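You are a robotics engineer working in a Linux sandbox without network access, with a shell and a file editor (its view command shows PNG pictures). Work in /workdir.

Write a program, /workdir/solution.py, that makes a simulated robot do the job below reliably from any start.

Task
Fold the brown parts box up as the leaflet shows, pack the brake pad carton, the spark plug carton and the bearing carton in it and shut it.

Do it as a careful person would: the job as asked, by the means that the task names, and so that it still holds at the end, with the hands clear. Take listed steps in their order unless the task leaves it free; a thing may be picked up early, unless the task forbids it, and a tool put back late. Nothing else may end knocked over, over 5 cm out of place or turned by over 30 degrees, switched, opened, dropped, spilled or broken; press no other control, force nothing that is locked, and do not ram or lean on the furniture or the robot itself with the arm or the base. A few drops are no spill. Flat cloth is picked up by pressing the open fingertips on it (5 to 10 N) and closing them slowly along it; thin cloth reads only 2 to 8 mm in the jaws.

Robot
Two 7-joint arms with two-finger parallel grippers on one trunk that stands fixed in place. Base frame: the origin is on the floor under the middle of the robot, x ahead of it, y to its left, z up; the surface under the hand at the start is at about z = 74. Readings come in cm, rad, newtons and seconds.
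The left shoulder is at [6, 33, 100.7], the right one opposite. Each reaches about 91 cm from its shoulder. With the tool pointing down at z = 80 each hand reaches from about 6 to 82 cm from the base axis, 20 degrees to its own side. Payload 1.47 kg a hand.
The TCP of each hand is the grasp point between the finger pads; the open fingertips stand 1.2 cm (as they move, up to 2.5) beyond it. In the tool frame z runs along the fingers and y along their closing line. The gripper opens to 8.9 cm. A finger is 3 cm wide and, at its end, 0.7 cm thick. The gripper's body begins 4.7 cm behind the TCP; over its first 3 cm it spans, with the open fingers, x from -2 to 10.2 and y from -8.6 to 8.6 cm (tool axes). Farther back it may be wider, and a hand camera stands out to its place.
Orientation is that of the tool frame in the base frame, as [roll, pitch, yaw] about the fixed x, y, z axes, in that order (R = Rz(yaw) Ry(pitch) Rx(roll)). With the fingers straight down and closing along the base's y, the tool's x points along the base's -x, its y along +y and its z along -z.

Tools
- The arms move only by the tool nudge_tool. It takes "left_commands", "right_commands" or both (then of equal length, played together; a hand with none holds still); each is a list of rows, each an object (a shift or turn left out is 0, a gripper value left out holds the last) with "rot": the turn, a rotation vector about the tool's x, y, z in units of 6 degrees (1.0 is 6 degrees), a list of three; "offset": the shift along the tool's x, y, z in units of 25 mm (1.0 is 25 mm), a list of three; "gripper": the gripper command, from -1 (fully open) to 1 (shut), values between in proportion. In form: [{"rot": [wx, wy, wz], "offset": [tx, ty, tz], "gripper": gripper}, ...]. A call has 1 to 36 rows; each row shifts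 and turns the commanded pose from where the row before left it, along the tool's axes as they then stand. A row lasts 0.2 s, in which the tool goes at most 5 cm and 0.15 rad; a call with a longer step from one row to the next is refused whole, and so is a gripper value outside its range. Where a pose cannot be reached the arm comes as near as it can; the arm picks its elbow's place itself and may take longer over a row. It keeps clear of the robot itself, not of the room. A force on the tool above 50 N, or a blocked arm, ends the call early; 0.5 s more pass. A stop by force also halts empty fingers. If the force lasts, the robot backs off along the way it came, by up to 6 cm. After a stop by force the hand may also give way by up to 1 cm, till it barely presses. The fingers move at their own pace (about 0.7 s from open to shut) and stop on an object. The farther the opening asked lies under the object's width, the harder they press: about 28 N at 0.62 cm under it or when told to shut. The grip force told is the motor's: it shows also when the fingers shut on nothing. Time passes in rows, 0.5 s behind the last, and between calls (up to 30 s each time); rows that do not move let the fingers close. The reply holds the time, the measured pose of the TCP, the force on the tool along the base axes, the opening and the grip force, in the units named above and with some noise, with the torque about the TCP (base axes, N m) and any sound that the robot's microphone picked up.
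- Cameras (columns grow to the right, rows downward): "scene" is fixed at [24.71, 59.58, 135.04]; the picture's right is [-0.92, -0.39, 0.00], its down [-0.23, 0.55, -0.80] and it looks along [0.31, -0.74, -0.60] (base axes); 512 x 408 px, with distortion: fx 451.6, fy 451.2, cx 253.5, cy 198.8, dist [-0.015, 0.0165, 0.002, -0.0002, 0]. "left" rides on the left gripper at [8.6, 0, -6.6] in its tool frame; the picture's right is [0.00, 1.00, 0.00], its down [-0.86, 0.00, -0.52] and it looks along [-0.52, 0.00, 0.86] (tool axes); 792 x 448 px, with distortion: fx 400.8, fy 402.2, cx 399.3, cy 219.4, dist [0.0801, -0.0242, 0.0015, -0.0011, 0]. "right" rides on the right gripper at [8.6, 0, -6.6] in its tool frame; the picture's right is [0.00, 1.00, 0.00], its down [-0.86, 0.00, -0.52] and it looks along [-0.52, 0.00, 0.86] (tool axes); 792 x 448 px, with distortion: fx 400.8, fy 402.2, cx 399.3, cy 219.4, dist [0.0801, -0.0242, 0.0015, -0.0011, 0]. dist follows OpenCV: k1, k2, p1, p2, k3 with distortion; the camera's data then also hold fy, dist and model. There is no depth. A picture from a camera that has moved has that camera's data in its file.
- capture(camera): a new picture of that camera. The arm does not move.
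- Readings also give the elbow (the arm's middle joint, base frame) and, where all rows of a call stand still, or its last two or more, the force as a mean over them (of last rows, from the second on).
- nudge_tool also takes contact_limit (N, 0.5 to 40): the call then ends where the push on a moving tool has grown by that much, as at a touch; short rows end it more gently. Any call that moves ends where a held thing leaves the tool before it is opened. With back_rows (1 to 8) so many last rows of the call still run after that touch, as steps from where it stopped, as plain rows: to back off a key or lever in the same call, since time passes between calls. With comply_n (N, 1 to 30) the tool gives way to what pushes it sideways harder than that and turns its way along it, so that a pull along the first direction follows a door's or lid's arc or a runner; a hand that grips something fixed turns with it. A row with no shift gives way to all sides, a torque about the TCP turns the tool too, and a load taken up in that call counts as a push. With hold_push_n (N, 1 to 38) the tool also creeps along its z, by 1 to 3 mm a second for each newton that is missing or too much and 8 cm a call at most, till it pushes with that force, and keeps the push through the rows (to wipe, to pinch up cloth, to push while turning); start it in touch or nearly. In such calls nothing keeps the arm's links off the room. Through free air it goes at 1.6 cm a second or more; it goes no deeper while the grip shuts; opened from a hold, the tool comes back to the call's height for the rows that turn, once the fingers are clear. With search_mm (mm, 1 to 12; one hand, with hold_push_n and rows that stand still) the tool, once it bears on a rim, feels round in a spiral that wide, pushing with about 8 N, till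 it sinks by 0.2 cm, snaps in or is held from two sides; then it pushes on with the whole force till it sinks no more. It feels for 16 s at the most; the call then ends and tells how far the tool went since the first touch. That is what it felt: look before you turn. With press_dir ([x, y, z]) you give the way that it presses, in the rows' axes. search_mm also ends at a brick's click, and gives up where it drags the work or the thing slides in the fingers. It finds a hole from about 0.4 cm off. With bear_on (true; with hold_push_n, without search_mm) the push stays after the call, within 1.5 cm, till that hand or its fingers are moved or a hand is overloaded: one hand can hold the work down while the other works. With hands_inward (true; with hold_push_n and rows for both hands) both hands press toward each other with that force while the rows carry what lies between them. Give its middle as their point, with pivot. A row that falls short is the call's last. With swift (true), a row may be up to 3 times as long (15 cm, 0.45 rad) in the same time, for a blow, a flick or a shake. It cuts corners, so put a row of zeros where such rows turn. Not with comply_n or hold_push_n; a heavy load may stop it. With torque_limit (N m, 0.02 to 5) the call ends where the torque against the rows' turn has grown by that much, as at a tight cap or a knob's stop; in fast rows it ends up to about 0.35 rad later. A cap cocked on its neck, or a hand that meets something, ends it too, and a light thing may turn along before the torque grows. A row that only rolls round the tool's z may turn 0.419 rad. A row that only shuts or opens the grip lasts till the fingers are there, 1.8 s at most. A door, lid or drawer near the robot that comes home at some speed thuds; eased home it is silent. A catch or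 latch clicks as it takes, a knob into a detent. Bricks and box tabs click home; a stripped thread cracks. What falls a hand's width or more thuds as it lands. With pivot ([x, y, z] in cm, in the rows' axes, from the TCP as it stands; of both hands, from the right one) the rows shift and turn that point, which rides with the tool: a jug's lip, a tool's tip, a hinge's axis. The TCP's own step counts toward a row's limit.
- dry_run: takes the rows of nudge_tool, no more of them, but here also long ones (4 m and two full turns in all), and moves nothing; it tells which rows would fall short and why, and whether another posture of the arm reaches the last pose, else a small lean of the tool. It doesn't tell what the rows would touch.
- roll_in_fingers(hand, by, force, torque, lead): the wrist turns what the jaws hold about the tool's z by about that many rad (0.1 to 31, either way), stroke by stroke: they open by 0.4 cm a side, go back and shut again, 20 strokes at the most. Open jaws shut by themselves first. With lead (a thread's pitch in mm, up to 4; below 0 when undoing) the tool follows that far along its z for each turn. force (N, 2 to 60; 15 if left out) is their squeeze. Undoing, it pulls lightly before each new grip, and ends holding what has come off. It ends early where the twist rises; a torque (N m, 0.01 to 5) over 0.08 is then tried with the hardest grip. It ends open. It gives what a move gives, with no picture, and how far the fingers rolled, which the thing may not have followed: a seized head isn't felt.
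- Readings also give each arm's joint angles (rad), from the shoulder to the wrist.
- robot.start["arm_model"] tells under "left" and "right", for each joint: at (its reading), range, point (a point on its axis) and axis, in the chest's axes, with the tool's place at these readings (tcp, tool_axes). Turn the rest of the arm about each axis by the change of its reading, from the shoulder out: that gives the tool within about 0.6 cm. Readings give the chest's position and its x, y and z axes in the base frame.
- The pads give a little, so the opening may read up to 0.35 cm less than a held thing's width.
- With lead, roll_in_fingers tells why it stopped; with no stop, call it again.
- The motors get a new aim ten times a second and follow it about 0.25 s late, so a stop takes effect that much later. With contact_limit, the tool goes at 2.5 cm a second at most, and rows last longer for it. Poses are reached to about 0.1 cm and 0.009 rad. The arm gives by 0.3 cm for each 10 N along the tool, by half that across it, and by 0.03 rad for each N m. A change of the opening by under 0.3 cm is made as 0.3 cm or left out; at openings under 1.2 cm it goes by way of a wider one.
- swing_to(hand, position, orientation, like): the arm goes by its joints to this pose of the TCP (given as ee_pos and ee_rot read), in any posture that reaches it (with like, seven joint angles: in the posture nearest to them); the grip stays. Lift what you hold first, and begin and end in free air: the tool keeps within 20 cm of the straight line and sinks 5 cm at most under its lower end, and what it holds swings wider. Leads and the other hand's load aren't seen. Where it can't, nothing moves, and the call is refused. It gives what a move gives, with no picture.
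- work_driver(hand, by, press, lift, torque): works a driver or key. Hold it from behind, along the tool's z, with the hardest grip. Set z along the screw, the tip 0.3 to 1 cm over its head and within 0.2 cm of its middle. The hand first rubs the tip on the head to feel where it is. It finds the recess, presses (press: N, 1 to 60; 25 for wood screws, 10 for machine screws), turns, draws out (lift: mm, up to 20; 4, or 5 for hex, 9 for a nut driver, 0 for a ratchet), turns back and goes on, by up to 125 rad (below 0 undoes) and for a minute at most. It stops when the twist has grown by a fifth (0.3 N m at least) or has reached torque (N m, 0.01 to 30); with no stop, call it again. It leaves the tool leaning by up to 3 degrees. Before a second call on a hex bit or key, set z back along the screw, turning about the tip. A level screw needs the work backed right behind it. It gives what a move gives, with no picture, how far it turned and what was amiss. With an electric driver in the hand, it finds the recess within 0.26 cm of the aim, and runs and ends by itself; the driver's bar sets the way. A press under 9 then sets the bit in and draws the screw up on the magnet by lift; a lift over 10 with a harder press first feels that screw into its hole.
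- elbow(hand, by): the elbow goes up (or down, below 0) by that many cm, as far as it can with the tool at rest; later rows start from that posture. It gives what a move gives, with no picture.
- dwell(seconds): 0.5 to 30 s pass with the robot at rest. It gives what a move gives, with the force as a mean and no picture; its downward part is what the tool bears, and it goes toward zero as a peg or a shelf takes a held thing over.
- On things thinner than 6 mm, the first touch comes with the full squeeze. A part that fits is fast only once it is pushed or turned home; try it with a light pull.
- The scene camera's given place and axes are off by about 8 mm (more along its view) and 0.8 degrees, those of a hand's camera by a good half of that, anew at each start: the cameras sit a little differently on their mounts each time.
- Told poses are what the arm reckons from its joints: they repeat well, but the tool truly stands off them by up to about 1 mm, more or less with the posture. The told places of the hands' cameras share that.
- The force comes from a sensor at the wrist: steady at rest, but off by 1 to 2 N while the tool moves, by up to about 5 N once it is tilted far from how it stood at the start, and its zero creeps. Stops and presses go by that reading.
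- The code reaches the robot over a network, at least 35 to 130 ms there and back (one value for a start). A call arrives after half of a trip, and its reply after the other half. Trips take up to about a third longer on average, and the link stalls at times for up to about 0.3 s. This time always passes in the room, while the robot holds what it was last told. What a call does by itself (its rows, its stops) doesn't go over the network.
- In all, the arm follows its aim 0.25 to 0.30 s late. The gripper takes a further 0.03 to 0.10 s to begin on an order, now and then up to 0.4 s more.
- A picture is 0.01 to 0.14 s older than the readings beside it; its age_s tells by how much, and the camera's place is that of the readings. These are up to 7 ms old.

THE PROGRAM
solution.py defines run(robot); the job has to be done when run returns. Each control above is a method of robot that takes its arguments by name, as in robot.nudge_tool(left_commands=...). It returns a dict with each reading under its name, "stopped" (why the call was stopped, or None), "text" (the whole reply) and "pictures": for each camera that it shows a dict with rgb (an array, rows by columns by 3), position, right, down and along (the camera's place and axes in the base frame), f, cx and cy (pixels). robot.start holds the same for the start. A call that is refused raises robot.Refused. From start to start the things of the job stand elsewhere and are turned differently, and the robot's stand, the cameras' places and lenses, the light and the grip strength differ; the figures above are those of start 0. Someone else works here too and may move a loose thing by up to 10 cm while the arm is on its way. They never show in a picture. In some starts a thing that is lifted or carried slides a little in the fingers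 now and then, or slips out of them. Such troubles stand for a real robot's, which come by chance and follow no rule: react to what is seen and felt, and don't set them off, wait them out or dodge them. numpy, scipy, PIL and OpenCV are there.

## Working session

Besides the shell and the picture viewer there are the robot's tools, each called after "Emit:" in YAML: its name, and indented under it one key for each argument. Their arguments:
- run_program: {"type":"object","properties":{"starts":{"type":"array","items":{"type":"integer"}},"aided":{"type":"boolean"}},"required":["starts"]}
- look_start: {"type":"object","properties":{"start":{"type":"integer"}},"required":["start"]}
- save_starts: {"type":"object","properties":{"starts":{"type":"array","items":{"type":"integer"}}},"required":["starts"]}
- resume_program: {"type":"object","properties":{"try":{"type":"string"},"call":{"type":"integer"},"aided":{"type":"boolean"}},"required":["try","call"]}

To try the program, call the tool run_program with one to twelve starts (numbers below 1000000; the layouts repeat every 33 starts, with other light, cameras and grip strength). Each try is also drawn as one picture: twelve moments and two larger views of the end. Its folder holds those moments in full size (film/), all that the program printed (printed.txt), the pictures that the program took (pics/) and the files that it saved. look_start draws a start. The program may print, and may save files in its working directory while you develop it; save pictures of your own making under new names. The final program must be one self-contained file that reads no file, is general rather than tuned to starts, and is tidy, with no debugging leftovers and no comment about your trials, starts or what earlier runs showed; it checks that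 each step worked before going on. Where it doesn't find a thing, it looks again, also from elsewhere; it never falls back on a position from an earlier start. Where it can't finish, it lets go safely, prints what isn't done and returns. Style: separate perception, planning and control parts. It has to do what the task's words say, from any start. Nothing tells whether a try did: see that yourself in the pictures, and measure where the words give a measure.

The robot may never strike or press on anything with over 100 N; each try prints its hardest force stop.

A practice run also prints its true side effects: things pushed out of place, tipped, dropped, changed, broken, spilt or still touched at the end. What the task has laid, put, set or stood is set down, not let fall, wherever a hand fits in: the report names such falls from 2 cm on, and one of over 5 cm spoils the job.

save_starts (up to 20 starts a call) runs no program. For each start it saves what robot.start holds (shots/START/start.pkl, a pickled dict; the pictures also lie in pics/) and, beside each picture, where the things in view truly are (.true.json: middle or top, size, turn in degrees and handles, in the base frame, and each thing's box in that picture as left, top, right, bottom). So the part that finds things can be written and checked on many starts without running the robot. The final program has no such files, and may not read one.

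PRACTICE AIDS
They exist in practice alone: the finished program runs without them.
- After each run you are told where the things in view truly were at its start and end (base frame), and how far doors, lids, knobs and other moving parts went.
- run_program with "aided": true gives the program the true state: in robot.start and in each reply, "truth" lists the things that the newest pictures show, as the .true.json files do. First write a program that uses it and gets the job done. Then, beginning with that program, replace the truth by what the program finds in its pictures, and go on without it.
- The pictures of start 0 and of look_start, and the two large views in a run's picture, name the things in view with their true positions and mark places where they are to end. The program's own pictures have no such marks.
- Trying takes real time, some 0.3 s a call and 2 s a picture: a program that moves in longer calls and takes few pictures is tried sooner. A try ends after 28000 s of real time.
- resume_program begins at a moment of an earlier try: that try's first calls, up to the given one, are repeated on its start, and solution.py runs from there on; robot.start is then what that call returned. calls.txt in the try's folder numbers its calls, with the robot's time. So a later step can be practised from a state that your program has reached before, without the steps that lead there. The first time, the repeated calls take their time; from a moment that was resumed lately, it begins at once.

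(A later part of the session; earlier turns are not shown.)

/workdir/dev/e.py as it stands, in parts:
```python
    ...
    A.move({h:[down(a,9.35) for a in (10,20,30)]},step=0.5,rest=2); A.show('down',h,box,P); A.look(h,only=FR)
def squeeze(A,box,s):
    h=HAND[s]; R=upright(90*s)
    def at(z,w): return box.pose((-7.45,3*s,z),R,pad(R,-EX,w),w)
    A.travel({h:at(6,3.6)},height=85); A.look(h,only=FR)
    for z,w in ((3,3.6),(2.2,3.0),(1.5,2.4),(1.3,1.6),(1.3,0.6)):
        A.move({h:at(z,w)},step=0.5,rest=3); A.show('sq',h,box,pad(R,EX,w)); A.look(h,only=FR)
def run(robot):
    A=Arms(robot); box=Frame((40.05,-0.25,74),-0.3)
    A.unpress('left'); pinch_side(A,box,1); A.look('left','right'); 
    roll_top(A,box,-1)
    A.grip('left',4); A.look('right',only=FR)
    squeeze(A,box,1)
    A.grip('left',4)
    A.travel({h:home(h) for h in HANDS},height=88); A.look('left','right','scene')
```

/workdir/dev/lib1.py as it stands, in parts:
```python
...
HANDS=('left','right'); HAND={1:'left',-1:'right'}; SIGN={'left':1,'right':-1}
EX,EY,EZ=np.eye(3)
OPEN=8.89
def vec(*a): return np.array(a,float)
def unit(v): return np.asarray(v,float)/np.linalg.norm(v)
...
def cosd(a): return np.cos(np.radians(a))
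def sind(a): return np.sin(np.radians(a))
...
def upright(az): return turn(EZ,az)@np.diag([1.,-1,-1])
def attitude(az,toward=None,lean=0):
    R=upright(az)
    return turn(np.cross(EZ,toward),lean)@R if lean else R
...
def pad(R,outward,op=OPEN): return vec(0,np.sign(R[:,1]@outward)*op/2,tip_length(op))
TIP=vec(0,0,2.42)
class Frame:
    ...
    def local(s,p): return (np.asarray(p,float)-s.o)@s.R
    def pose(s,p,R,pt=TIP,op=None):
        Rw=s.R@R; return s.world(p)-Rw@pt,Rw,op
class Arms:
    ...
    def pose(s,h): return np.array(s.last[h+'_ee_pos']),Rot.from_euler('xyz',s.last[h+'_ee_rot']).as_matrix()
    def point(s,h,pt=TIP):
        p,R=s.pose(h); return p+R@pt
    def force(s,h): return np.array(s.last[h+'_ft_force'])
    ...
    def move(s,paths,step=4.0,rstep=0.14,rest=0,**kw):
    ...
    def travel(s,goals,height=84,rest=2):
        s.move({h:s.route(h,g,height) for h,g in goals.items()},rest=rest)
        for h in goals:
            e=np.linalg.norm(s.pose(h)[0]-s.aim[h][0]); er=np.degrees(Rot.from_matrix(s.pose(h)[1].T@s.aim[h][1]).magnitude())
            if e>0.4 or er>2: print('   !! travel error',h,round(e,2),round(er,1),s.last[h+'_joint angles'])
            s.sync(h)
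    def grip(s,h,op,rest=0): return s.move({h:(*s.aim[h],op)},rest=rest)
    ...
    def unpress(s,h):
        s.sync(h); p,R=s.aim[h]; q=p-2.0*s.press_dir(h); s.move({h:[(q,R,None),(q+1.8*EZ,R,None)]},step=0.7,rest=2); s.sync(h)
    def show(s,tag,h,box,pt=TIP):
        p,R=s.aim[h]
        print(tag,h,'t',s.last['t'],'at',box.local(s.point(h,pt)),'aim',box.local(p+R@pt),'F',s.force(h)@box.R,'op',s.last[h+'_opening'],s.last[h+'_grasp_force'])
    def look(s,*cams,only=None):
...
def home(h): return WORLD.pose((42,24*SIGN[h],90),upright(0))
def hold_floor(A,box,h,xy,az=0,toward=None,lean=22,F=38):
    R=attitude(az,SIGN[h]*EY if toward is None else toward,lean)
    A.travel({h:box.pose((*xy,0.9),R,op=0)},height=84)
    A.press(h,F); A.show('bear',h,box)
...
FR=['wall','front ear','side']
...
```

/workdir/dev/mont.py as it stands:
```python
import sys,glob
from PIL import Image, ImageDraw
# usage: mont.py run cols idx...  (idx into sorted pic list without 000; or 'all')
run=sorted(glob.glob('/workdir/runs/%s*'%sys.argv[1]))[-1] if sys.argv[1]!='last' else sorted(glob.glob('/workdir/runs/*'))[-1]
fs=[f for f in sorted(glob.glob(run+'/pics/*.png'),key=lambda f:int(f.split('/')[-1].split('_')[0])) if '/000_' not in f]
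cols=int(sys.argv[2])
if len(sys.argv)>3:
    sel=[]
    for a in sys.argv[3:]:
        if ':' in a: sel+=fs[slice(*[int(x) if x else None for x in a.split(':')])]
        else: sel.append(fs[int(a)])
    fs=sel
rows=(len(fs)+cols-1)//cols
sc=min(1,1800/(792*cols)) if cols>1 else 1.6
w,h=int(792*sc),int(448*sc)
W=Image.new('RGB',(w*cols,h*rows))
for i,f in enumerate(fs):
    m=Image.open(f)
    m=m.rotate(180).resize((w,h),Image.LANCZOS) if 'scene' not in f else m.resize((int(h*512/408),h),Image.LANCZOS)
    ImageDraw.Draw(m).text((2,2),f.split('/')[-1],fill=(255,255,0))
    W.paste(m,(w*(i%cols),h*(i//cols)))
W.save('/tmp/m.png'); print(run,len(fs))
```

Emit:
resume_program:
  try: "017_start12"
  call: 75
  aided: true

```text
start 12: the program ran to its end; ended at 200 s after 33 calls; force stops 0; side effects: none; picture: runs/019_start12/film.png
truly, at the start (base frame, cm): brown parts box middle [48.0, -3.3, 74.1], turned -92.0 degrees; brake pad carton middle [39.2, -27.3, 75.3], turned -164.0 degrees; brown parts box inside top [48.2, -3.3, 74.3], turned -92.0 degrees; spark plug carton middle [40.3, 28.3, 75.2], turned -103.0 degrees; bearing carton middle [48.7, 30.6, 75.0], turned -104.0 degrees; brown parts box right side middle [47.6, -14.6, 74.1], turned to 0.0 degrees (shut 90.0, open 0.0); brown parts box left side middle [48.5, 8.0, 74.1], turned to 0.0 degrees (shut 90.0, open 0.0); brown parts box left front ear middle [39.0, 8.4, 74.1], turned to -0.0 degrees (shut 90.0, open 0.0); brown parts box right front ear middle [38.0, -14.2, 74.1], turned to -0.0 degrees (shut 90.0, open 0.0); brown parts box front wall middle [38.7, -2.9, 74.1], turned to -0.0 degrees (shut 90.0, open 0.0); brown parts box wall top middle [36.2, -2.8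, 74.1], turned to -0.0 degrees (shut 90.0, open 0.0); brown parts box right back ear middle [56.8, -15.0, 74.1], turned to 0.0 degrees (shut 90.0, open 0.0); brown parts box left back ear middle [57.8, 7.6, 74.1], turned to 0.0 degrees (shut 90.0, open 0.0); brown parts box inner wall middle [33.8, -2.7, 74.1], turned to 0.0 degrees (shut 90.0, open 0.0); brown parts box back wall middle [57.3, -3.7, 74.1], turned to -0.0 degrees (shut 90.0, open 0.0); brown parts box right lid wing middle [66.0, -14.4, 74.1], turned to 0.0 degrees (shut 90.0, open 0.0)
truly, at the end (base frame, cm): brown parts box middle [39.2, 0.0, 74.1], turned -90.0 degrees; brake pad carton middle [39.2, -27.3, 75.3], turned -164.0 degrees; brown parts box inside top [39.4, 0.0, 74.3], turned -90.0 degrees; spark plug carton middle [40.3, 28.3, 75.2], turned -103.0 degrees; bearing carton middle [48.7, 30.6, 75.0], turned -104.0 degrees; brown parts box left side middle [39.3, 9.4, 76.3], turned to 82.1 degrees (shut 90.0, open 0.0); brown parts box right side middle [39.2, -9.5, 76.3], turned to 81.4 degrees (shut 90.0, open 0.0); brown parts box left back ear middle [46.7, 7.0, 76.6], turned to 75.1 degrees (shut 90.0, open 0.0); brown parts box right back ear middle [46.7, -7.2, 76.6], turned to 73.9 degrees (shut 90.0, open 0.0); brown parts box left front ear middle [32.0, 6.8, 76.6], turned to 81.0 degrees (shut 90.0, open 0.0); brown parts box right front ear middle [31.9, -6.8, 76.7], turned to 80.5 degrees (shut 90.0, open 0.0); brown parts box right lid wing middle [57.6, -10.5, 74.2], turned to 0.2 degrees (shut 90.0, open 0.0); brown parts box left lid wing middle [57.7, 10.1, 74.2], turned to 0.0 degrees (shut 90.0, open 0.0); brown parts box inner wall middle [31.3, 0.0, 79.5],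 turned to 32.5 degrees (shut 90.0, open 0.0); brown parts box wall top middle [29.5, 0.0, 77.9], turned to 57.1 degrees (shut 90.0, open 0.0); brown parts box back wall middle [48.6, -0.1, 74.1], turned to 0.0 degrees (shut 90.0, open 0.0)
truly, parts that move: brown parts box right side turns from 90 (shut) to 0 (open) degrees: 0 at the start, 0 to 90.3 on the way, 81.4 at the end; brown parts box left side turns from 90 (shut) to 0 (open) degrees: 0 at the start, 0 to 90.2 on the way, 82.1 at the end; brown parts box left front ear turns from 90 (shut) to 0 (open) degrees: -0 at the start, -0 to 90.1 on the way, 81 at the end; brown parts box right front ear turns from 90 (shut) to 0 (open) degrees: -0 at the start, -0 to 91.6 on the way, 80.5 at the end; brown parts box front wall turns from 90 (shut) to 0 (open) degrees: -0 at the start, -0 to 90.6 on the way, 51.8 at the end; brown parts box wall top turns from 90 (shut) to 0 (open) degrees: -0 at the start, -0 to 97.5 on the way, 57.1 at the end; brown parts box right back ear turns from 90 (shut) to 0 (open) degrees: 0 at the start, 0 to 74.1 on the way, 73.9 at the end; brown parts box left back ear turns from 90 (shut) to 0 (open) degrees: 0 at the start, 0 to 75.3 on the way, 75.1 at the end
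at [-6.34 -5.72  6.96] aim [-6.34 -5.78  6.93] F [-3.51  1.08  0.9 ] op 6.04 0.9
   look {Lside: 89.6, Rfront ear: 91.6, Lfront ear: 90.1, Rside: 73.9, inner wall: 5.4, wall top: 7.6, front wall: 90.6}
side in right t 173.6 at [-6.21 -4.22  6.84] aim [-6.13 -4.08  6.86] F [-4.28 -3.52  2.6 ] op 6.12 1.7
   look {Lside: 90.2, Rfront ear: 90.2, inner wall: 7.6, wall top: 10.8, Lfront ear: 90.1, Rside: 85.7, front wall: 90.6}
flat right t 176.0 at [-4.38 -4.12  4.78] aim [-4.5  -4.08  4.58] F [-2.09 -1.51  5.2 ] op 6.12 1.5
   look {Lside: 90.1, Rfront ear: 90.1, Rside: 90.2, inner wall: 10.3, wall top: 75.7, front wall: 90.6, Lfront ear: 90.1}
down right t 177.9 at [-4.25 -4.1   3.88] aim [-4.45 -4.13  3.46] F [-1.59 -1.81 10.9 ] op 6.2 3.4
   look {Lside: 90.1, Rfront ear: 90.0, Rside: 90.2, inner wall: 7.7, wall top: 96.5, front wall: 90.6, Lfront ear: 90.1}
   look {Lside: 90.1, Rfront ear: 90.1, Rside: 90.2, inner wall: 7.7, wall top: 96.5, front wall: 90.6, Lfront ear: 90.1}
   look {Rfront ear: 90.0, wall top: 96.5, inner wall: 7.7, Rside: 90.2, front wall: 90.6, Lfront ear: 90.0, Lside: 90.1}
sq left t 185.9 at [-3.72  2.9   3.36] aim [-3.85  3.    3.  ] F [0.59 1.1  6.3 ] op 3.64 0.7
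   look {Rfront ear: 90.1, wall top: 97.3, inner wall: 14.5, front wall: 90.6, Lfront ear: 90.1, Rside: 90.2, Lside: 90.1}
sq left t 187.8 at [-4.21  2.81  2.65] aim [-4.45  3.    2.2 ] F [1.5  0.91 6.5 ] op 3.0 1.0
   look {wall top: 97.5, Rfront ear: 90.1, inner wall: 31.9, front wall: 90.6, Lfront ear: 90.1, Rside: 90.2, Lside: 90.2}
   >> 189.6 ['stopped in row 4 (left hand): the held thing left the tool; the commanded pose is now the measured one']
sq left t 189.6 at [-4.76  2.8   1.95] aim [-4.76  2.8   1.95] F [0.19 1.3  2.5 ] op 2.56 3.5
   look {wall top: 97.2, Rfront ear: 89.9, inner wall: 48.3, front wall: 90.5, Lfront ear: 89.9, Rside: 90.3, Lside: 90.2}
sq left t 191.4 at [-5.38  2.78  1.95] aim [-5.85  3.    1.3 ] F [ 3.69  1.52 12.6 ] op 2.0 11.8
   look {wall top: 96.6, Rfront ear: 89.6, inner wall: 59.2, front wall: 90.0, Lfront ear: 89.6, Rside: 90.3, Lside: 90.2}
sq left t 193.2 at [-6.28  2.74  1.97] aim [-6.85  3.    1.3 ] F [ 4.09  1.72 11.9 ] op 1.92 26.3
   look {wall top: 96.5, Rfront ear: 89.5, inner wall: 61.5, front wall: 88.5, Lfront ear: 89.5, Rside: 90.2, Lside: 90.2}
   look {BOX: ([39.2, 0.0, 74.1], -90.0, 0), Lside: 82.1, Rside: 81.4, Lback ear: 75.1, Rback ear: 73.9, Lfront ear: 81.0, Rfront ear: 80.5, inner wall: 32.5, wall top: 57.1}
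```

```bash
cd /workdir; tail -36 runs/019_start12/calls.txt | tr '\n' ';'; python dev/mont.py 019 2 -8 -5 -4 -3
```

```text
73 155.0 s capture;74 155.1 s capture;75 155.3 s capture;76 157.6 s nudge_tool;77 160.0 s nudge_tool;78 161.7 s nudge_tool;79 161.8 s capture;80 162.0 s capture;81 167.0 s nudge_tool;82 171.5 s nudge_tool;83 171.6 s capture;84 173.6 s nudge_tool;85 173.7 s capture;86 176.0 s nudge_tool;87 176.2 s capture;88 177.9 s nudge_tool;89 178.1 s capture;90 179.1 s nudge_tool;91 179.3 s capture;92 183.3 s nudge_tool;93 183.5 s capture;94 185.9 s nudge_tool;95 186.1 s capture;96 187.8 s nudge_tool;97 187.9 s capture;98 189.6 s nudge_tool;99 189.7 s capture;100 191.4 s nudge_tool;101 191.6 s capture;102 193.2 s nudge_tool;103 193.4 s capture;104 195.2 s nudge_tool;105 199.3 s nudge_tool;106 199.4 s capture;107 199.6 s capture;108 199.8 s capture;/workdir/runs/019_start12 4
```

View /tmp/m.png

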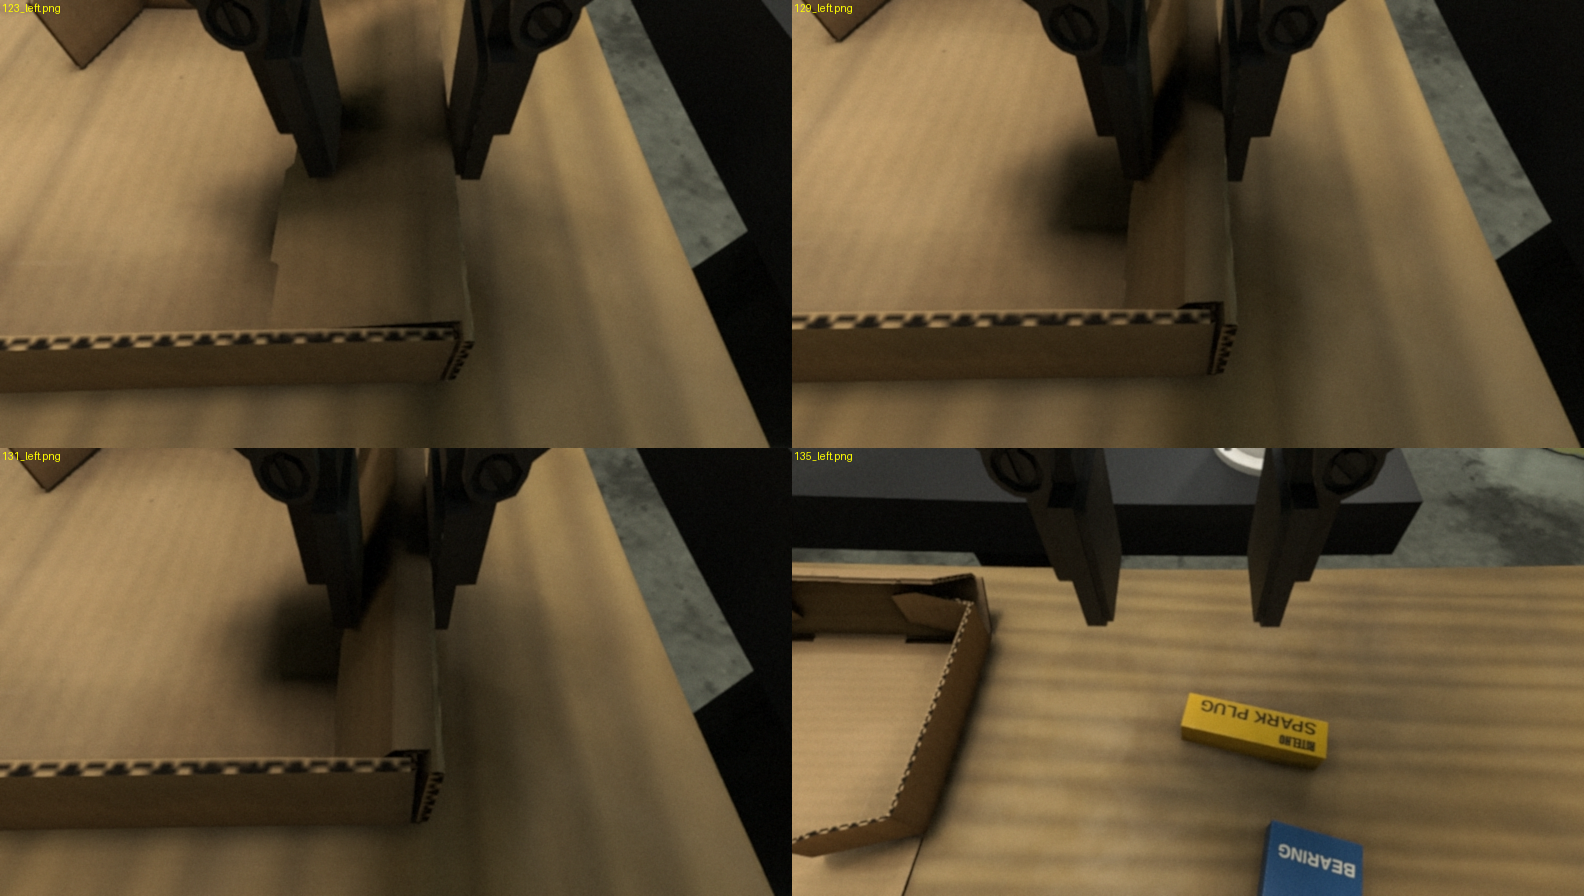

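```bash
cd /workdir; python - <<'EOF'
s=open('dev/e.py').read()
lib=s[:s.index('def squeeze')]
open('dev/lib1.py','a').write(lib)
open('dev/e.py','w').write('''def run(robot):
    A=Arms(robot); box=Frame((40.05,-0.25,74),-0.3); s=1
    h=HAND[s]; R=upright(90*s)
    def at(z,w): return box.pose((-7.45,3*s,z),R,pad(R,-EX,w),w)
    p,Rr=A.aim['right']; A.move({'right':(p+vec(0,-1.5,5),Rr,None)},step=1); A.travel({'right':home('right')},height=88); A.look(h,only=FR)
    for z,w in ((2.2,3.2),(1.5,2.9),(0.8,2.9),(0.7,2.3),(0.7,1.6),(0.7,0.3)):
        A.move({h:at(z,w)},step=0.5,rest=3); A.show('sq',h,box,pad(R,EX,w)); A.look(h,only=FR)
    A.grip('left',4)
    A.travel({h:home(h) for h in HANDS},height=88); A.look('left','right','scene')
''')
EOF
cat dev/lib1.py dev/e.py > solution.py
```

```text
(no output)
```

Emit:
resume_program:
  try: "019_start12"
  call: 95
  aided: true

```text
start 12: the program ran to its end; ended at 209 s after 20 calls; force stops 0; side effects: none; picture: runs/020_start12/film.png
truly, at the start (base frame, cm): brown parts box middle [48.0, -3.3, 74.1], turned -92.0 degrees; brake pad carton middle [39.2, -27.3, 75.3], turned -164.0 degrees; brown parts box inside top [48.2, -3.3, 74.3], turned -92.0 degrees; spark plug carton middle [40.3, 28.3, 75.2], turned -103.0 degrees; bearing carton middle [48.7, 30.6, 75.0], turned -104.0 degrees; brown parts box right side middle [47.6, -14.6, 74.1], turned to 0.0 degrees (shut 90.0, open 0.0); brown parts box left side middle [48.5, 8.0, 74.1], turned to 0.0 degrees (shut 90.0, open 0.0); brown parts box left front ear middle [39.0, 8.4, 74.1], turned to -0.0 degrees (shut 90.0, open 0.0); brown parts box right front ear middle [38.0, -14.2, 74.1], turned to -0.0 degrees (shut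 90.0, open 0.0); brown parts box front wall middle [38.7, -2.9, 74.1], turned to -0.0 degrees (shut 90.0, open 0.0); brown parts box wall top middle [36.2, -2.8, 74.1], turned to -0.0 degrees (shut 90.0, open 0.0); brown parts box right back ear middle [56.8, -15.0, 74.1], turned to 0.0 degrees (shut 90.0, open 0.0); brown parts box left back ear middle [57.8, 7.6, 74.1], turned to 0.0 degrees (shut 90.0, open 0.0); brown parts box inner wall middle [33.8, -2.7, 74.1], turned to 0.0 degrees (shut 90.0, open 0.0); brown parts box back wall middle [57.3, -3.7, 74.1], turned to -0.0 degrees (shut 90.0, open 0.0); brown parts box right lid wing middle [66.0, -14.4, 74.1], turned to 0.0 degrees (shut 90.0, open 0.0)
truly, at the end (base frame, cm): brown parts box middle [39.4, -0.2, 74.2], turned -90.0 degrees; brake pad carton middle [39.2, -27.3, 75.3], turned -164.0 degrees; brown parts box inside top [39.6, -0.2, 74.3], turned -90.0 degrees; spark plug carton middle [40.3, 28.3, 75.2], turned -103.0 degrees; bearing carton middle [48.7, 30.6, 75.0], turned -104.0 degrees; brown parts box right side middle [39.4, -9.4, 76.3], turned to 88.5 degrees (shut 90.0, open 0.0); brown parts box left side middle [39.4, 9.0, 76.3], turned to 88.5 degrees (shut 90.0, open 0.0); brown parts box right back ear middle [46.9, -7.1, 76.4], turned to 73.7 degrees (shut 90.0, open 0.0); brown parts box left back ear middle [46.9, 6.7, 76.4], turned to 75.0 degrees (shut 90.0, open 0.0); brown parts box right lid wing middle [57.8, -10.5, 74.2], turned to 0.2 degrees (shut 90.0, open 0.0); brown parts box left lid wing middle [57.8, 10.1, 74.2], turned to 0.0 degrees (shut 90.0, open 0.0); brown parts box wall top middle [32.6, -0.2, 78.5], turned to 78.7 degrees (shut 90.0, open 0.0);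 brown parts box inner wall middle [32.9, -0.2, 76.5], turned to 100.2 degrees (shut 90.0, open 0.0); brown parts box front wall middle [32.2, -0.2, 76.3], turned to 89.4 degrees (shut 90.0, open 0.0); brown parts box back wall middle [48.7, -0.2, 74.2], turned to -0.0 degrees (shut 90.0, open 0.0); brown parts box lid middle [57.5, -0.2, 74.1], turned to 0.0 degrees (shut 90.0, open 0.0)
truly, parts that move: brown parts box right side turns from 90 (shut) to 0 (open) degrees: 0 at the start, 0 to 90.2 on the way, 88.5 at the end; brown parts box left side turns from 90 (shut) to 0 (open) degrees: 0 at the start, 0 to 90.2 on the way, 88.5 at the end; brown parts box left front ear turns from 90 (shut) to 0 (open) degrees: -0 at the start, -0 to 90.1 on the way, 89.5 at the end; brown parts box right front ear turns from 90 (shut) to 0 (open) degrees: -0 at the start, -0 to 91.6 on the way, 89.5 at the end; brown parts box front wall turns from 90 (shut) to 0 (open) degrees: -0 at the start, -0 to 90.6 on the way, 89.4 at the end; brown parts box wall top turns from 90 (shut) to 0 (open) degrees: -0 at the start, -0 to 98.5 on the way, 78.7 at the end; brown parts box right back ear turns from 90 (shut) to 0 (open) degrees: 0 at the start, 0 to 74.1 on the way, 73.7 at the end; brown parts box left back ear turns from 90 (shut) to 0 (open) degrees: 0 at the start, 0 to 75.3 on the way, 75 at the end
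   look {wall top: 98.4, inner wall: 13.7, front wall: 90.6, Lfront ear: 90.0, Lside: 90.1, Rfront ear: 90.0, Rside: 90.2}
sq left t 192.7 at [-4.16  2.88  2.22] aim [-4.25  3.    2.2 ] F [ 2.   -0.29  5.9 ] op 3.08 1.3
   look {wall top: 98.5, inner wall: 36.7, front wall: 90.6, Lfront ear: 90.0, Lside: 90.2, Rfront ear: 90.0, Rside: 90.2}
sq left t 194.5 at [-4.49  2.96  1.41] aim [-4.55  3.    1.5 ] F [ 1.6  -0.29  4.3 ] op 3.08 1.8
   look {wall top: 98.3, inner wall: 45.1, front wall: 90.6, Lfront ear: 90.0, Lside: 90.2, Rfront ear: 90.0, Rside: 90.2}
sq left t 196.3 at [-4.65  3.01  0.64] aim [-4.55  3.    0.8 ] F [0.7 0.3 3.9] op 2.96 1.9
   look {inner wall: 53.0, front wall: 90.5, wall top: 98.1, Lfront ear: 90.0, Lside: 90.2, Rfront ear: 90.0, Rside: 90.2}
sq left t 197.9 at [-5.19  3.02  0.58] aim [-5.15  3.    0.7 ] F [0.99 1.11 5.1 ] op 2.6 9.0
   look {inner wall: 58.8, front wall: 89.6, wall top: 97.3, Lfront ear: 89.6, Lside: 90.2, Rfront ear: 89.6, Rside: 90.2}
sq left t 200.1 at [-5.88  3.    0.58] aim [-5.85  3.    0.7 ] F [1.   0.31 4.4 ] op 2.28 16.4
   look {inner wall: 72.3, front wall: 88.7, wall top: 88.8, Lfront ear: 89.5, Lside: 89.0, Rfront ear: 89.5, Rside: 89.0}
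sq left t 201.9 at [-7.19  2.96  0.7 ] aim [-7.15  3.    0.7 ] F [0.2 0.  6. ] op 1.36 18.9
   look {inner wall: 104.1, front wall: 89.4, wall top: 70.3, Lfront ear: 89.6, Lside: 88.0, Rfront ear: 89.6, Rside: 88.0}
   look {BOX: ([39.4, -0.2, 74.2], -90.0, 0), Rside: 88.5, Lside: 88.5, Rback ear: 73.7, Lback ear: 75.0, Rfront ear: 89.5, Lfront ear: 89.5, wall top: 78.7, inner wall: 100.2, front wall: 89.4}
```

```bash
cd /workdir; grep -i -E "sound|click|heard" runs/020_start12/printed.txt | head; tail -2 runs/020_start12/calls.txt; cat >> dev/lib1.py <<'EOF'
def bend_up(A,box,h,hinge,u,L,az,push=15,top=48):
    R=attitude(az,u,3); P=pad(R,u)
    at=lambda r,z: box.pose(hinge+u*r+EZ*z,R,P,OPEN)
    out=box.R@u
    A.travel({h:at(L+0.7,0.6)}); f0=A.force(h)
    z=0.05
    for k in range(8):
        A.move({h:at(L+0.7,z)},step=0.12,rest=2)
        f=(A.force(h)-f0)[2]
        if f>1.0: break
        z-=0.12
    z+=f/28-0.08
    r=L-0.8
    for k in range(4):
        A.move({h:at(r,z)},step=0.25,rest=2)
        f=(A.force(h)-f0)@out
        if f>push-1.2: break
        r-=(push-f)/14
    A.show('edge',h,box,P)
    re=(box.local(A.point(h,P))-hinge)@u; over=re-r
    A.move({h:[at(r*cosd(a),z+(re-0.5*over)*sind(a)) for a in np.linspace(0,top,int(np.radians(top)*L/0.3)+1)[1:]]},rest=2)
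    A.show('top',h,box,P)
    A.move({h:[at(0,0.6*L),at(-0.4,0.6*L)]},step=0.4,rest=2); A.show('up',h,box,P); A.look(h,only=['wing','flap'])
    A.move({h:[at(L,0.6*L),at(L,L+2)]},step=1.5); A.look(h,only=['wing','flap'])
def flatten(A,box,h,hinge,u,L,az):
    R=attitude(az,u,3); at=lambda r,z: box.pose(hinge+u*r+EZ*z,R,TIP,0)
    A.travel({h:at(L+0.8,0.6*L)},height=82)
    A.move({h:[at(0,0.65*L),at(-0.4*L,0.5*L),at(-0.65*L,0.9),at(-0.65*L,0.2)]},step=0.6,rest=4); A.show('flat',h,box); A.look(h,only=['wing','flap'])
    A.move({h:[at(-0.6*L,1.5),at(0,0.65*L),at(2.5,0.7*L),at(2.5,L+2)]},step=1.5); A.look(h,only=['wing','flap'])
EOF
cat > dev/e.py <<'EOF'
def run(robot):
    A=Arms(robot); box=Frame((39.4,-0.2,74),0)
    print(robot.start['text'])
    for s in (1,-1):
        h=HAND[s]; o=HAND[-s]
        hold_floor(A,box,o,(18,-3.0*s),lean=20)
        bend_up(A,box,h,vec(19.3,8.7*s,0),s*EY,3.5,0)
        flatten(A,box,h,vec(19.3,8.7*s,0),s*EY,3.5,0)
        A.travel({h:home(h)}); A.unpress(o); A.travel({o:home(o)})
    hold_floor(A,box,'left',(13,3),toward=unit((-1,0.6,0)),lean=25)
    bend_up(A,box,'right',vec(24.8,-3,0),EX,3.5,-90)
    flatten(A,box,'right',vec(24.8,-3,0),EX,3.5,-90)
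    A.look('right','scene')
EOF
cat dev/lib1.py dev/e.py > solution.py
```

```text
114 208.5 s capture
115 208.7 s capture
```

Emit:
resume_program:
  try: "020_start12"
  call: 112
  aided: true

```text
start 12: the program ran to its end; ended at 331 s after 63 calls; force stops 0; side effects: kitbox lid is still touched; picture: runs/021_start12/film.png
truly, at the start (base frame, cm): brown parts box middle [48.0, -3.3, 74.1], turned -92.0 degrees; brake pad carton middle [39.2, -27.3, 75.3], turned -164.0 degrees; brown parts box inside top [48.2, -3.3, 74.3], turned -92.0 degrees; spark plug carton middle [40.3, 28.3, 75.2], turned -103.0 degrees; bearing carton middle [48.7, 30.6, 75.0], turned -104.0 degrees; brown parts box right side middle [47.6, -14.6, 74.1], turned to 0.0 degrees (shut 90.0, open 0.0); brown parts box left side middle [48.5, 8.0, 74.1], turned to 0.0 degrees (shut 90.0, open 0.0); brown parts box left front ear middle [39.0, 8.4, 74.1], turned to -0.0 degrees (shut 90.0, open 0.0); brown parts box right front ear middle [38.0, -14.2, 74.1], turned to -0.0 degrees (shut 90.0, open 0.0); brown parts box front wall middle [38.7, -2.9, 74.1], turned to -0.0 degrees (shut 90.0, open 0.0); brown parts box wall top middle [36.2, -2.8, 74.1], turned to -0.0 degrees (shut 90.0, open 0.0); brown parts box right back ear middle [56.8, -15.0, 74.1], turned to 0.0 degrees (shut 90.0, open 0.0); brown parts box left back ear middle [57.8, 7.6, 74.1], turned to 0.0 degrees (shut 90.0, open 0.0); brown parts box inner wall middle [33.8, -2.7, 74.1], turned to 0.0 degrees (shut 90.0, open 0.0); brown parts box back wall middle [57.3, -3.7, 74.1], turned to -0.0 degrees (shut 90.0, open 0.0); brown parts box right lid wing middle [66.0, -14.4,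 74.1], turned to 0.0 degrees (shut 90.0, open 0.0)
truly, at the end (base frame, cm): brown parts box middle [38.8, 0.2, 74.2], turned -92.0 degrees; brake pad carton middle [39.2, -27.3, 75.3], turned -164.0 degrees; bearing carton middle [48.7, 30.6, 75.0], turned -104.0 degrees; brown parts box back wall middle [48.1, -0.1, 74.1], turned to -0.3 degrees (shut 90.0, open 0.0); brown parts box left back ear middle [46.5, 6.8, 76.3], turned to 74.9 degrees (shut 90.0, open 0.0); brown parts box lid middle [56.9, -0.4, 74.1], turned to 0.4 degrees (shut 90.0, open 0.0); brown parts box lid flap middle [65.0, -0.7, 75.1], turned to 31.8 degrees (shut 90.0, open 0.0); brown parts box left lid wing middle [57.5, 9.8, 74.7], turned to 21.2 degrees (shut 90.0, open 0.0); brown parts box right back ear middle [46.0, -6.9, 76.4], turned to 73.6 degrees (shut 90.0, open 0.0); brown parts box left side middle [39.1, 9.4, 76.3], turned to 88.6 degrees (shut 90.0, open 0.0); brown parts box right lid wing middle [56.8, -10.5, 74.9], turned to 28.4 degrees (shut 90.0, open 0.0); brown parts box right side middle [38.4, -9.0, 76.3], turned to 88.6 degrees (shut 90.0, open 0.0); brown parts box wall top middle [31.9, 0.5, 78.5], turned to 80.7 degrees (shut 90.0, open 0.0); brown parts box front wall middle [31.6, 0.5, 76.3], turned to 89.4 degrees (shut 90.0, open 0.0); box leaflet middle [88.6, 11.3, 87.3], turned -78.0 degrees
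truly, parts that move: brown parts box right side turns from 90 (shut) to 0 (open) degrees: 0 at the start, 0 to 90.2 on the way, 88.6 at the end; brown parts box left side turns from 90 (shut) to 0 (open) degrees: 0 at the start, 0 to 90.2 on the way, 88.6 at the end; brown parts box left front ear turns from 90 (shut) to 0 (open) degrees: -0 at the start, -0 to 90.1 on the way, 89.5 at the end; brown parts box right front ear turns from 90 (shut) to 0 (open) degrees: -0 at the start, -0 to 90.1 on the way, 89.5 at the end; brown parts box front wall turns from 90 (shut) to 0 (open) degrees: -0 at the start, -0 to 90.6 on the way, 89.4 at the end; brown parts box wall top turns from 90 (shut) to 0 (open) degrees: -0 at the start, -0 to 98.5 on the way, 80.7 at the end; brown parts box right back ear turns from 90 (shut) to 0 (open) degrees: 0 at the start, 0 to 74 on the way, 73.6 at the end; brown parts box left back ear turns from 90 (shut) to 0 (open) degrees: 0 at the start, 0 to 75.2 on the way, 74.9 at the end
6, -0.295, -0.346, 2.456, -0.119, 0.969, 0.347]
right_elbow: [3.9, -36.61, 130.2]
left joints allow a turn about the tool's z of: [4.189, -2.793]
right joints allow a turn about the tool's z of: [2.793, -4.189]
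chest position: [0.0, 0.02, 100.69]
chest axes: [[1.0, 0.0, 0.0], [0.0, 1.0, 0.0], [0.0, 0.0, 1.0]]
bear right t 213.9 at [17.72 -3.08  0.29] aim [17.72 -3.08  0.29] F [-1.4  1.  41.7] op 0.0 21.2
   >> 218.9 ['heard: click, click']
edge left t 226.4 at [19.42 12.13  0.03] aim [19.3  10.77 -0.04] F [-4.  15.7  6.5] op 8.92 0.8
top left t 229.2 at [19.42 11.45  1.98] aim [19.3  10.09  2.  ] F [-3.1 15.3  4.5] op 8.92 0.5
up left t 231.3 at [19.73 10.45  2.55] aim [19.3  8.3  2.1] F [-4.4 25.6 12.1] op 8.92 0.4
   look {Llid wing: 47.5}
   look {Llid wing: 21.3}
flat left t 240.9 at [19.42  6.35  0.3 ] aim [19.3   6.42  0.2 ] F [1.4 0.3 2.8] op 0.0 22.9
   look {Llid wing: 21.3}
   look {Llid wing: 21.3}
bear left t 257.6 at [17.74  2.99  0.29] aim [17.74  2.99  0.29] F [ 1.6 -1.9 40. ] op 0.0 22.3
edge right t 269.6 at [ 19.37 -12.49   0.02] aim [ 19.3  -11.06  -0.03] F [ -5.4 -14.7   6.4] op 8.92 0.6
top right t 272.5 at [ 19.4  -11.55   2.29] aim [ 19.3  -10.28   2.26] F [ -3.  -13.4   5. ] op 8.92 0.7
up right t 274.5 at [ 19.67 -10.33   2.98] aim [19.3 -8.3  2.1] F [ -9.  -24.8  19.5] op 8.92 1.4
   look {Rlid wing: 59.4, Llid wing: 21.3}
   look {Llid wing: 21.3, Rlid wing: 28.4}
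flat right t 283.4 at [19.29 -6.35  0.29] aim [19.3  -6.42  0.2 ] F [-1.5 -0.5  3. ] op 0.0 22.9
   look {Rlid wing: 28.4, Llid wing: 21.3}
   look {Llid wing: 21.3, Rlid wing: 28.4}
bear left t 300.4 at [12.94  2.94  0.82] aim [12.94  2.94  0.82] F [ 1.5 -0.2 40.7] op 0.0 22.6
edge right t 314.3 at [27.47 -3.6   0.41] aim [26.59 -3.   -0.09] F [14.6 -2.2  0. ] op 8.92 1.1
top right t 317.1 at [26.74 -3.62  2.1 ] aim [25.99 -3.    1.56] F [10.  -3.5  2.3] op 8.92 0.3
up right t 319.2 at [25.33 -3.57  3.22] aim [24.4 -3.   2.1] F [ 8.3 -4.4  9.6] op 8.92 0.6
   look {lid flap: 65.9, Rlid wing: 28.4, Llid wing: 21.2}
   look {lid flap: 31.8, Llid wing: 21.2, Rlid wing: 28.4}
flat right t 328.0 at [22.56 -3.04  0.3 ] aim [22.52 -3.    0.2 ] F [-0.5 -0.3  2.6] op 0.0 22.6
   look {lid flap: 31.8, Rlid wing: 28.4, Llid wing: 21.2}
   look {lid flap: 31.8, Llid wing: 21.2, Rlid wing: 28.4}
   look {BOX: ([38.8, 0.2, 74.2], -92.0, 0), Lback ear: 74.9, lid flap: 31.8, Llid wing: 21.2, Rback ear: 73.6, Lside: 88.6, Rlid wing: 28.4, Rside: 88.6, wall top: 80.7, front wall: 89.4}
```

```bash
cd /workdir; tail -1 runs/021_start12/calls.txt; cat >> dev/lib1.py <<'EOF'
def curl(A,box,h,hinge,u,L,az,a0,only=['wing','flap']):
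    def at(r,z,l=3,w=OPEN):
        R=attitude(az,u,l); return box.pose(hinge+u*r+EZ*z,R,pad(R,u,w),w)
    drop=0.9
    edge=lambda a,pre: at(L*cosd(a)+0.14*sind(a)-pre,0.14+L*sind(a)-drop)
    arc=lambda a: at((L-drop)*cosd(a),0.14+(L-drop)*sind(a),np.interp(a,[90,150],[3,8]),np.interp(a,[90,130],[OPEN,5]))
    A.travel({h:edge(a0,-1.2)},height=82)
    A.move({h:[edge(a,0.55) for a in np.arange(a0,85,6)]+[arc(90)]},step=0.4,rest=2); A.show('up',h,box,pad(upright(az),u)); A.look(h,only=only)
    A.move({h:[arc(a) for a in np.arange(100,181,10)]},step=0.6,rest=5); A.show('flat',h,box,pad(upright(az),u,5)); A.look(h,only=only)
    A.move({h:[arc(a) for a in np.linspace(170,60,7)]},step=1); A.look(h,only=only)
EOF
cat > dev/e.py <<'EOF'
def run(robot):
    A=Arms(robot); box=Frame((38.8,0.2,74),-2)
    curl(A,box,'right',vec(24.8,-3,0),EX,3.5,-90,32)
    A.travel({'right':home('right')}); A.unpress('left'); A.travel({'left':home('left')})
    for s,a0 in ((1,21),(-1,28)):
        h=HAND[s]; o=HAND[-s]
        hold_floor(A,box,o,(18,-3.0*s),lean=20)
        curl(A,box,h,vec(19.3,8.7*s,0),s*EY,3.5,0,a0)
        A.travel({h:home(h)}); A.unpress(o); A.travel({o:home(o)})
    A.look('right','scene')
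EOF
cat dev/lib1.py dev/e.py > solution.py
```

```text
175 330.9 s capture
```

Emit:
resume_program:
  try: "021_start12"
  call: 174
  aided: true

```text
start 12: the program ran to its end; ended at 406 s after 36 calls; force stops 0; side effects: none; picture: runs/022_start12/film.png
truly, at the start (base frame, cm): brown parts box middle [48.0, -3.3, 74.1], turned -92.0 degrees; brake pad carton middle [39.2, -27.3, 75.3], turned -164.0 degrees; brown parts box inside top [48.2, -3.3, 74.3], turned -92.0 degrees; spark plug carton middle [40.3, 28.3, 75.2], turned -103.0 degrees; bearing carton middle [48.7, 30.6, 75.0], turned -104.0 degrees; brown parts box right side middle [47.6, -14.6, 74.1], turned to 0.0 degrees (shut 90.0, open 0.0); brown parts box left side middle [48.5, 8.0, 74.1], turned to 0.0 degrees (shut 90.0, open 0.0); brown parts box left front ear middle [39.0, 8.4, 74.1], turned to -0.0 degrees (shut 90.0, open 0.0); brown parts box right front ear middle [38.0, -14.2, 74.1], turned to -0.0 degrees (shut 90.0, open 0.0); brown parts box front wall middle [38.7, -2.9, 74.1], turned to -0.0 degrees (shut 90.0, open 0.0); brown parts box wall top middle [36.2, -2.8, 74.1], turned to -0.0 degrees (shut 90.0, open 0.0); brown parts box right back ear middle [56.8, -15.0, 74.1], turned to 0.0 degrees (shut 90.0, open 0.0); brown parts box left back ear middle [57.8, 7.6, 74.1], turned to 0.0 degrees (shut 90.0, open 0.0); brown parts box inner wall middle [33.8, -2.7, 74.1], turned to 0.0 degrees (shut 90.0, open 0.0); brown parts box back wall middle [57.3, -3.7, 74.1], turned to -0.0 degrees (shut 90.0, open 0.0); brown parts box right lid wing middle [66.0, -14.4, 74.1], turned to 0.0 degrees (shut 90.0, open 0.0)
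truly, at the end (base frame, cm): brown parts box middle [38.2, 0.4, 74.2], turned -92.0 degrees; brake pad carton middle [39.2, -27.3, 75.3], turned -164.0 degrees; brown parts box inside top [38.3, 0.4, 74.3], turned -92.0 degrees; spark plug carton middle [40.3, 28.3, 75.2], turned -103.0 degrees; bearing carton middle [48.7, 30.6, 75.0], turned -104.0 degrees; brown parts box left side middle [38.5, 9.6, 76.3], turned to 88.6 degrees (shut 90.0, open 0.0); brown parts box right side middle [37.8, -8.8, 76.3], turned to 88.6 degrees (shut 90.0, open 0.0); brown parts box right back ear middle [45.4, -6.8, 76.3], turned to 73.6 degrees (shut 90.0, open 0.0); brown parts box left back ear middle [45.9, 7.0, 76.3], turned to 74.8 degrees (shut 90.0, open 0.0); brown parts box right lid wing middle [56.2, -9.1, 75.8], turned to 87.5 degrees (shut 90.0, open 0.0); brown parts box left lid wing middle [56.9, 8.5, 75.8], turned to 86.6 degrees (shut 90.0, open 0.0); brown parts box wall top middle [31.3, 0.6, 78.5], turned to 80.8 degrees (shut 90.0, open 0.0); brown parts box inner wall middle [31.7, 0.6, 76.4], turned to 98.1 degrees (shut 90.0, open 0.0); brown parts box front wall middle [31.0, 0.6, 76.3], turned to 89.4 degrees (shut 90.0, open 0.0); brown parts box back wall middle [47.5, 0.0, 74.2], turned to -0.0 degrees (shut 90.0, open 0.0); brown parts box lid middle [56.3, -0.3, 74.2], turned to 0.0 degrees (shut 90.0, open 0.0)
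truly, parts that move: brown parts box right side turns from 90 (shut) to 0 (open) degrees: 0 at the start, 0 to 88.6 on the way, 88.6 at the end; brown parts box left side turns from 90 (shut) to 0 (open) degrees: 0 at the start, 0 to 88.6 on the way, 88.6 at the end; brown parts box left front ear turns from 90 (shut) to 0 (open) degrees: -0 at the start, -0 to 89.5 on the way, 89.5 at the end; brown parts box right front ear turns from 90 (shut) to 0 (open) degrees: -0 at the start, -0 to 89.5 on the way, 89.5 at the end; brown parts box front wall turns from 90 (shut) to 0 (open) degrees: -0 at the start, -0 to 89.4 on the way, 89.4 at the end; brown parts box wall top turns from 90 (shut) to 0 (open) degrees: -0 at the start, -0 to 80.8 on the way, 80.8 at the end; brown parts box right back ear turns from 90 (shut) to 0 (open) degrees: 0 at the start, 0 to 73.7 on the way, 73.6 at the end; brown parts box left back ear turns from 90 (shut) to 0 (open) degrees: 0 at the start, 0 to 75 on the way, 74.8 at the end
up right t 336.6 at [25.08 -2.98  2.86] aim [24.8  -3.    2.74] F [ 3.18  0.61 -0.1 ] op 8.88 0.1
   look {lid flap: 85.6, Rlid wing: 28.4, Llid wing: 21.2}
flat right t 340.2 at [22.37 -2.97  0.55] aim [22.2  -3.    0.14] F [ 0.44 -1.19  5.  ] op 5.04 1.2
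   look {lid flap: 172.0, Rlid wing: 28.4, Llid wing: 21.2}
   look {lid flap: 93.7, Rlid wing: 28.3, Llid wing: 21.2}
bear right t 357.5 at [17.95 -3.09  0.31] aim [17.95 -3.09  0.31] F [-0.29  2.69 41.1 ] op 0.0 22.7
up left t 364.7 at [19.46 10.1   2.5 ] aim [19.3   8.7   2.74] F [-2.94 18.41  0.1 ] op 8.84 0.0
   look {Llid wing: 67.0, Rlid wing: 28.3, lid flap: 93.7}
flat left t 368.3 at [19.84  6.56  0.95] aim [19.3   6.1   0.14] F [-0.52  9.09 11.2 ] op 5.12 0.6
   look {Llid wing: 160.4, Rlid wing: 28.3, lid flap: 93.6}
   look {Llid wing: 86.7, Rlid wing: 28.3, lid flap: 93.6}
bear left t 384.4 at [17.87  3.1   0.29] aim [17.87  3.1   0.29] F [ 1.39 -2.65 41.  ] op 0.0 21.8
up right t 391.3 at [ 19.43 -10.11   2.43] aim [19.3  -8.7   2.74] F [ -2.47 -18.     0.2 ] op 8.88 0.0
   look {Rlid wing: 65.9, Llid wing: 86.6, lid flap: 93.6}
flat right t 395.0 at [19.83 -6.44  0.93] aim [19.3  -6.1   0.14] F [-1.17 -9.35 12.2 ] op 5.04 1.6
   look {Rlid wing: 162.0, Llid wing: 86.6, lid flap: 93.6}
   look {Rlid wing: 87.5, Llid wing: 86.6, lid flap: 93.6}
   look {BOX: ([38.2, 0.4, 74.2], -92.0, 0), Lside: 88.6, Rside: 88.6, Rback ear: 73.6, Lback ear: 74.8, Rlid wing: 87.5, Llid wing: 86.6, wall top: 80.8, inner wall: 98.1, front wall: 89.4}
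```

```bash
cd /workdir; tail -1 runs/022_start12/calls.txt; cat >> dev/lib1.py <<'EOF'
LD=['lid','back wall','back ear']
def hold_front(A,box,s):
    h=HAND[s]; R=attitude(-90*s,s*EY,45)
    A.travel({h:box.pose((-6.82,4*s,2.9),R,op=4)},height=85); A.grip(h,0,rest=1); A.show('front',h,box)
def lid_at(box,s,x,z,w=OPEN,Y=3):
    R=attitude(90*s,EX,0); return box.pose((x,Y*s,z),R,pad(R,EX,w),w)
def lid_up(A,box,s):
    h=HAND[s]; at=lambda x,z,w=OPEN: lid_at(box,s,x,z,w)
    A.travel({h:at(26,0.4)},height=82)
    A.move({h:[at(24.5,0.4)]},step=0.4,rest=2); A.show('lid0',h,box,pad(upright(90*s),EX))
    def E(a):
        r=np.interp(a,[0,30,60,90],[17.35,17.25,16.9,16.8]); return at(7.15+r*cosd(a),0.14+r*sind(a)-np.interp(a,[0,15,50,90],[-0.26,-0.26,1.0,2]))
    for a0,a1 in ((0,30),(30,60),(60,95)):
        A.move({h:[E(a) for a in np.arange(a0,a1,2.5)+2.5]},step=1,rest=2); A.show('lid',h,box,pad(upright(90*s),EX)); A.look(h,only=LD)
def lid_down(A,box,s,a0,a1,r=10.8):
    h=HAND[s]
    A.move({h:[lid_at(box,s,7.15-r*cosd(a)+0.14*sind(a),4.49+r*sind(a)+0.14*cosd(a),6) for a in np.linspace(a0,a1,int(abs(a0-a1)/4)+2)]},step=1,rest=2,contact_limit=15)
    A.show('down',h,box,pad(upright(90*s),EX,6)); A.look(h,only=LD)
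EOF
cat > dev/e.py <<'EOF'
def run(robot):
    A=Arms(robot); box=Frame((38.2,0.4,74),-2)
    hold_front(A,box,1)
    lid_up(A,box,-1)
    lid_down(A,box,-1,80,55); lid_down(A,box,-1,55,42)
    A.grip('left',3); p,R=A.aim['left']; A.move({'left':(p-6*R[:,2],R,None)},step=1.5); A.travel({'left':home('left')},height=86); A.look('left','right',only=LD)
    for a0,a1 in ((42,30),(30,18),(18,8),(8,-1)): lid_down(A,box,-1,a0,a1)
    A.look('left')
    p,R=A.aim['right']; A.move({'right':(p+8*EZ,R,None)},step=0.5,rest=5)
    A.look('right','left','scene')
EOF
cat dev/lib1.py dev/e.py > solution.py
```

```text
210 405.7 s capture
```

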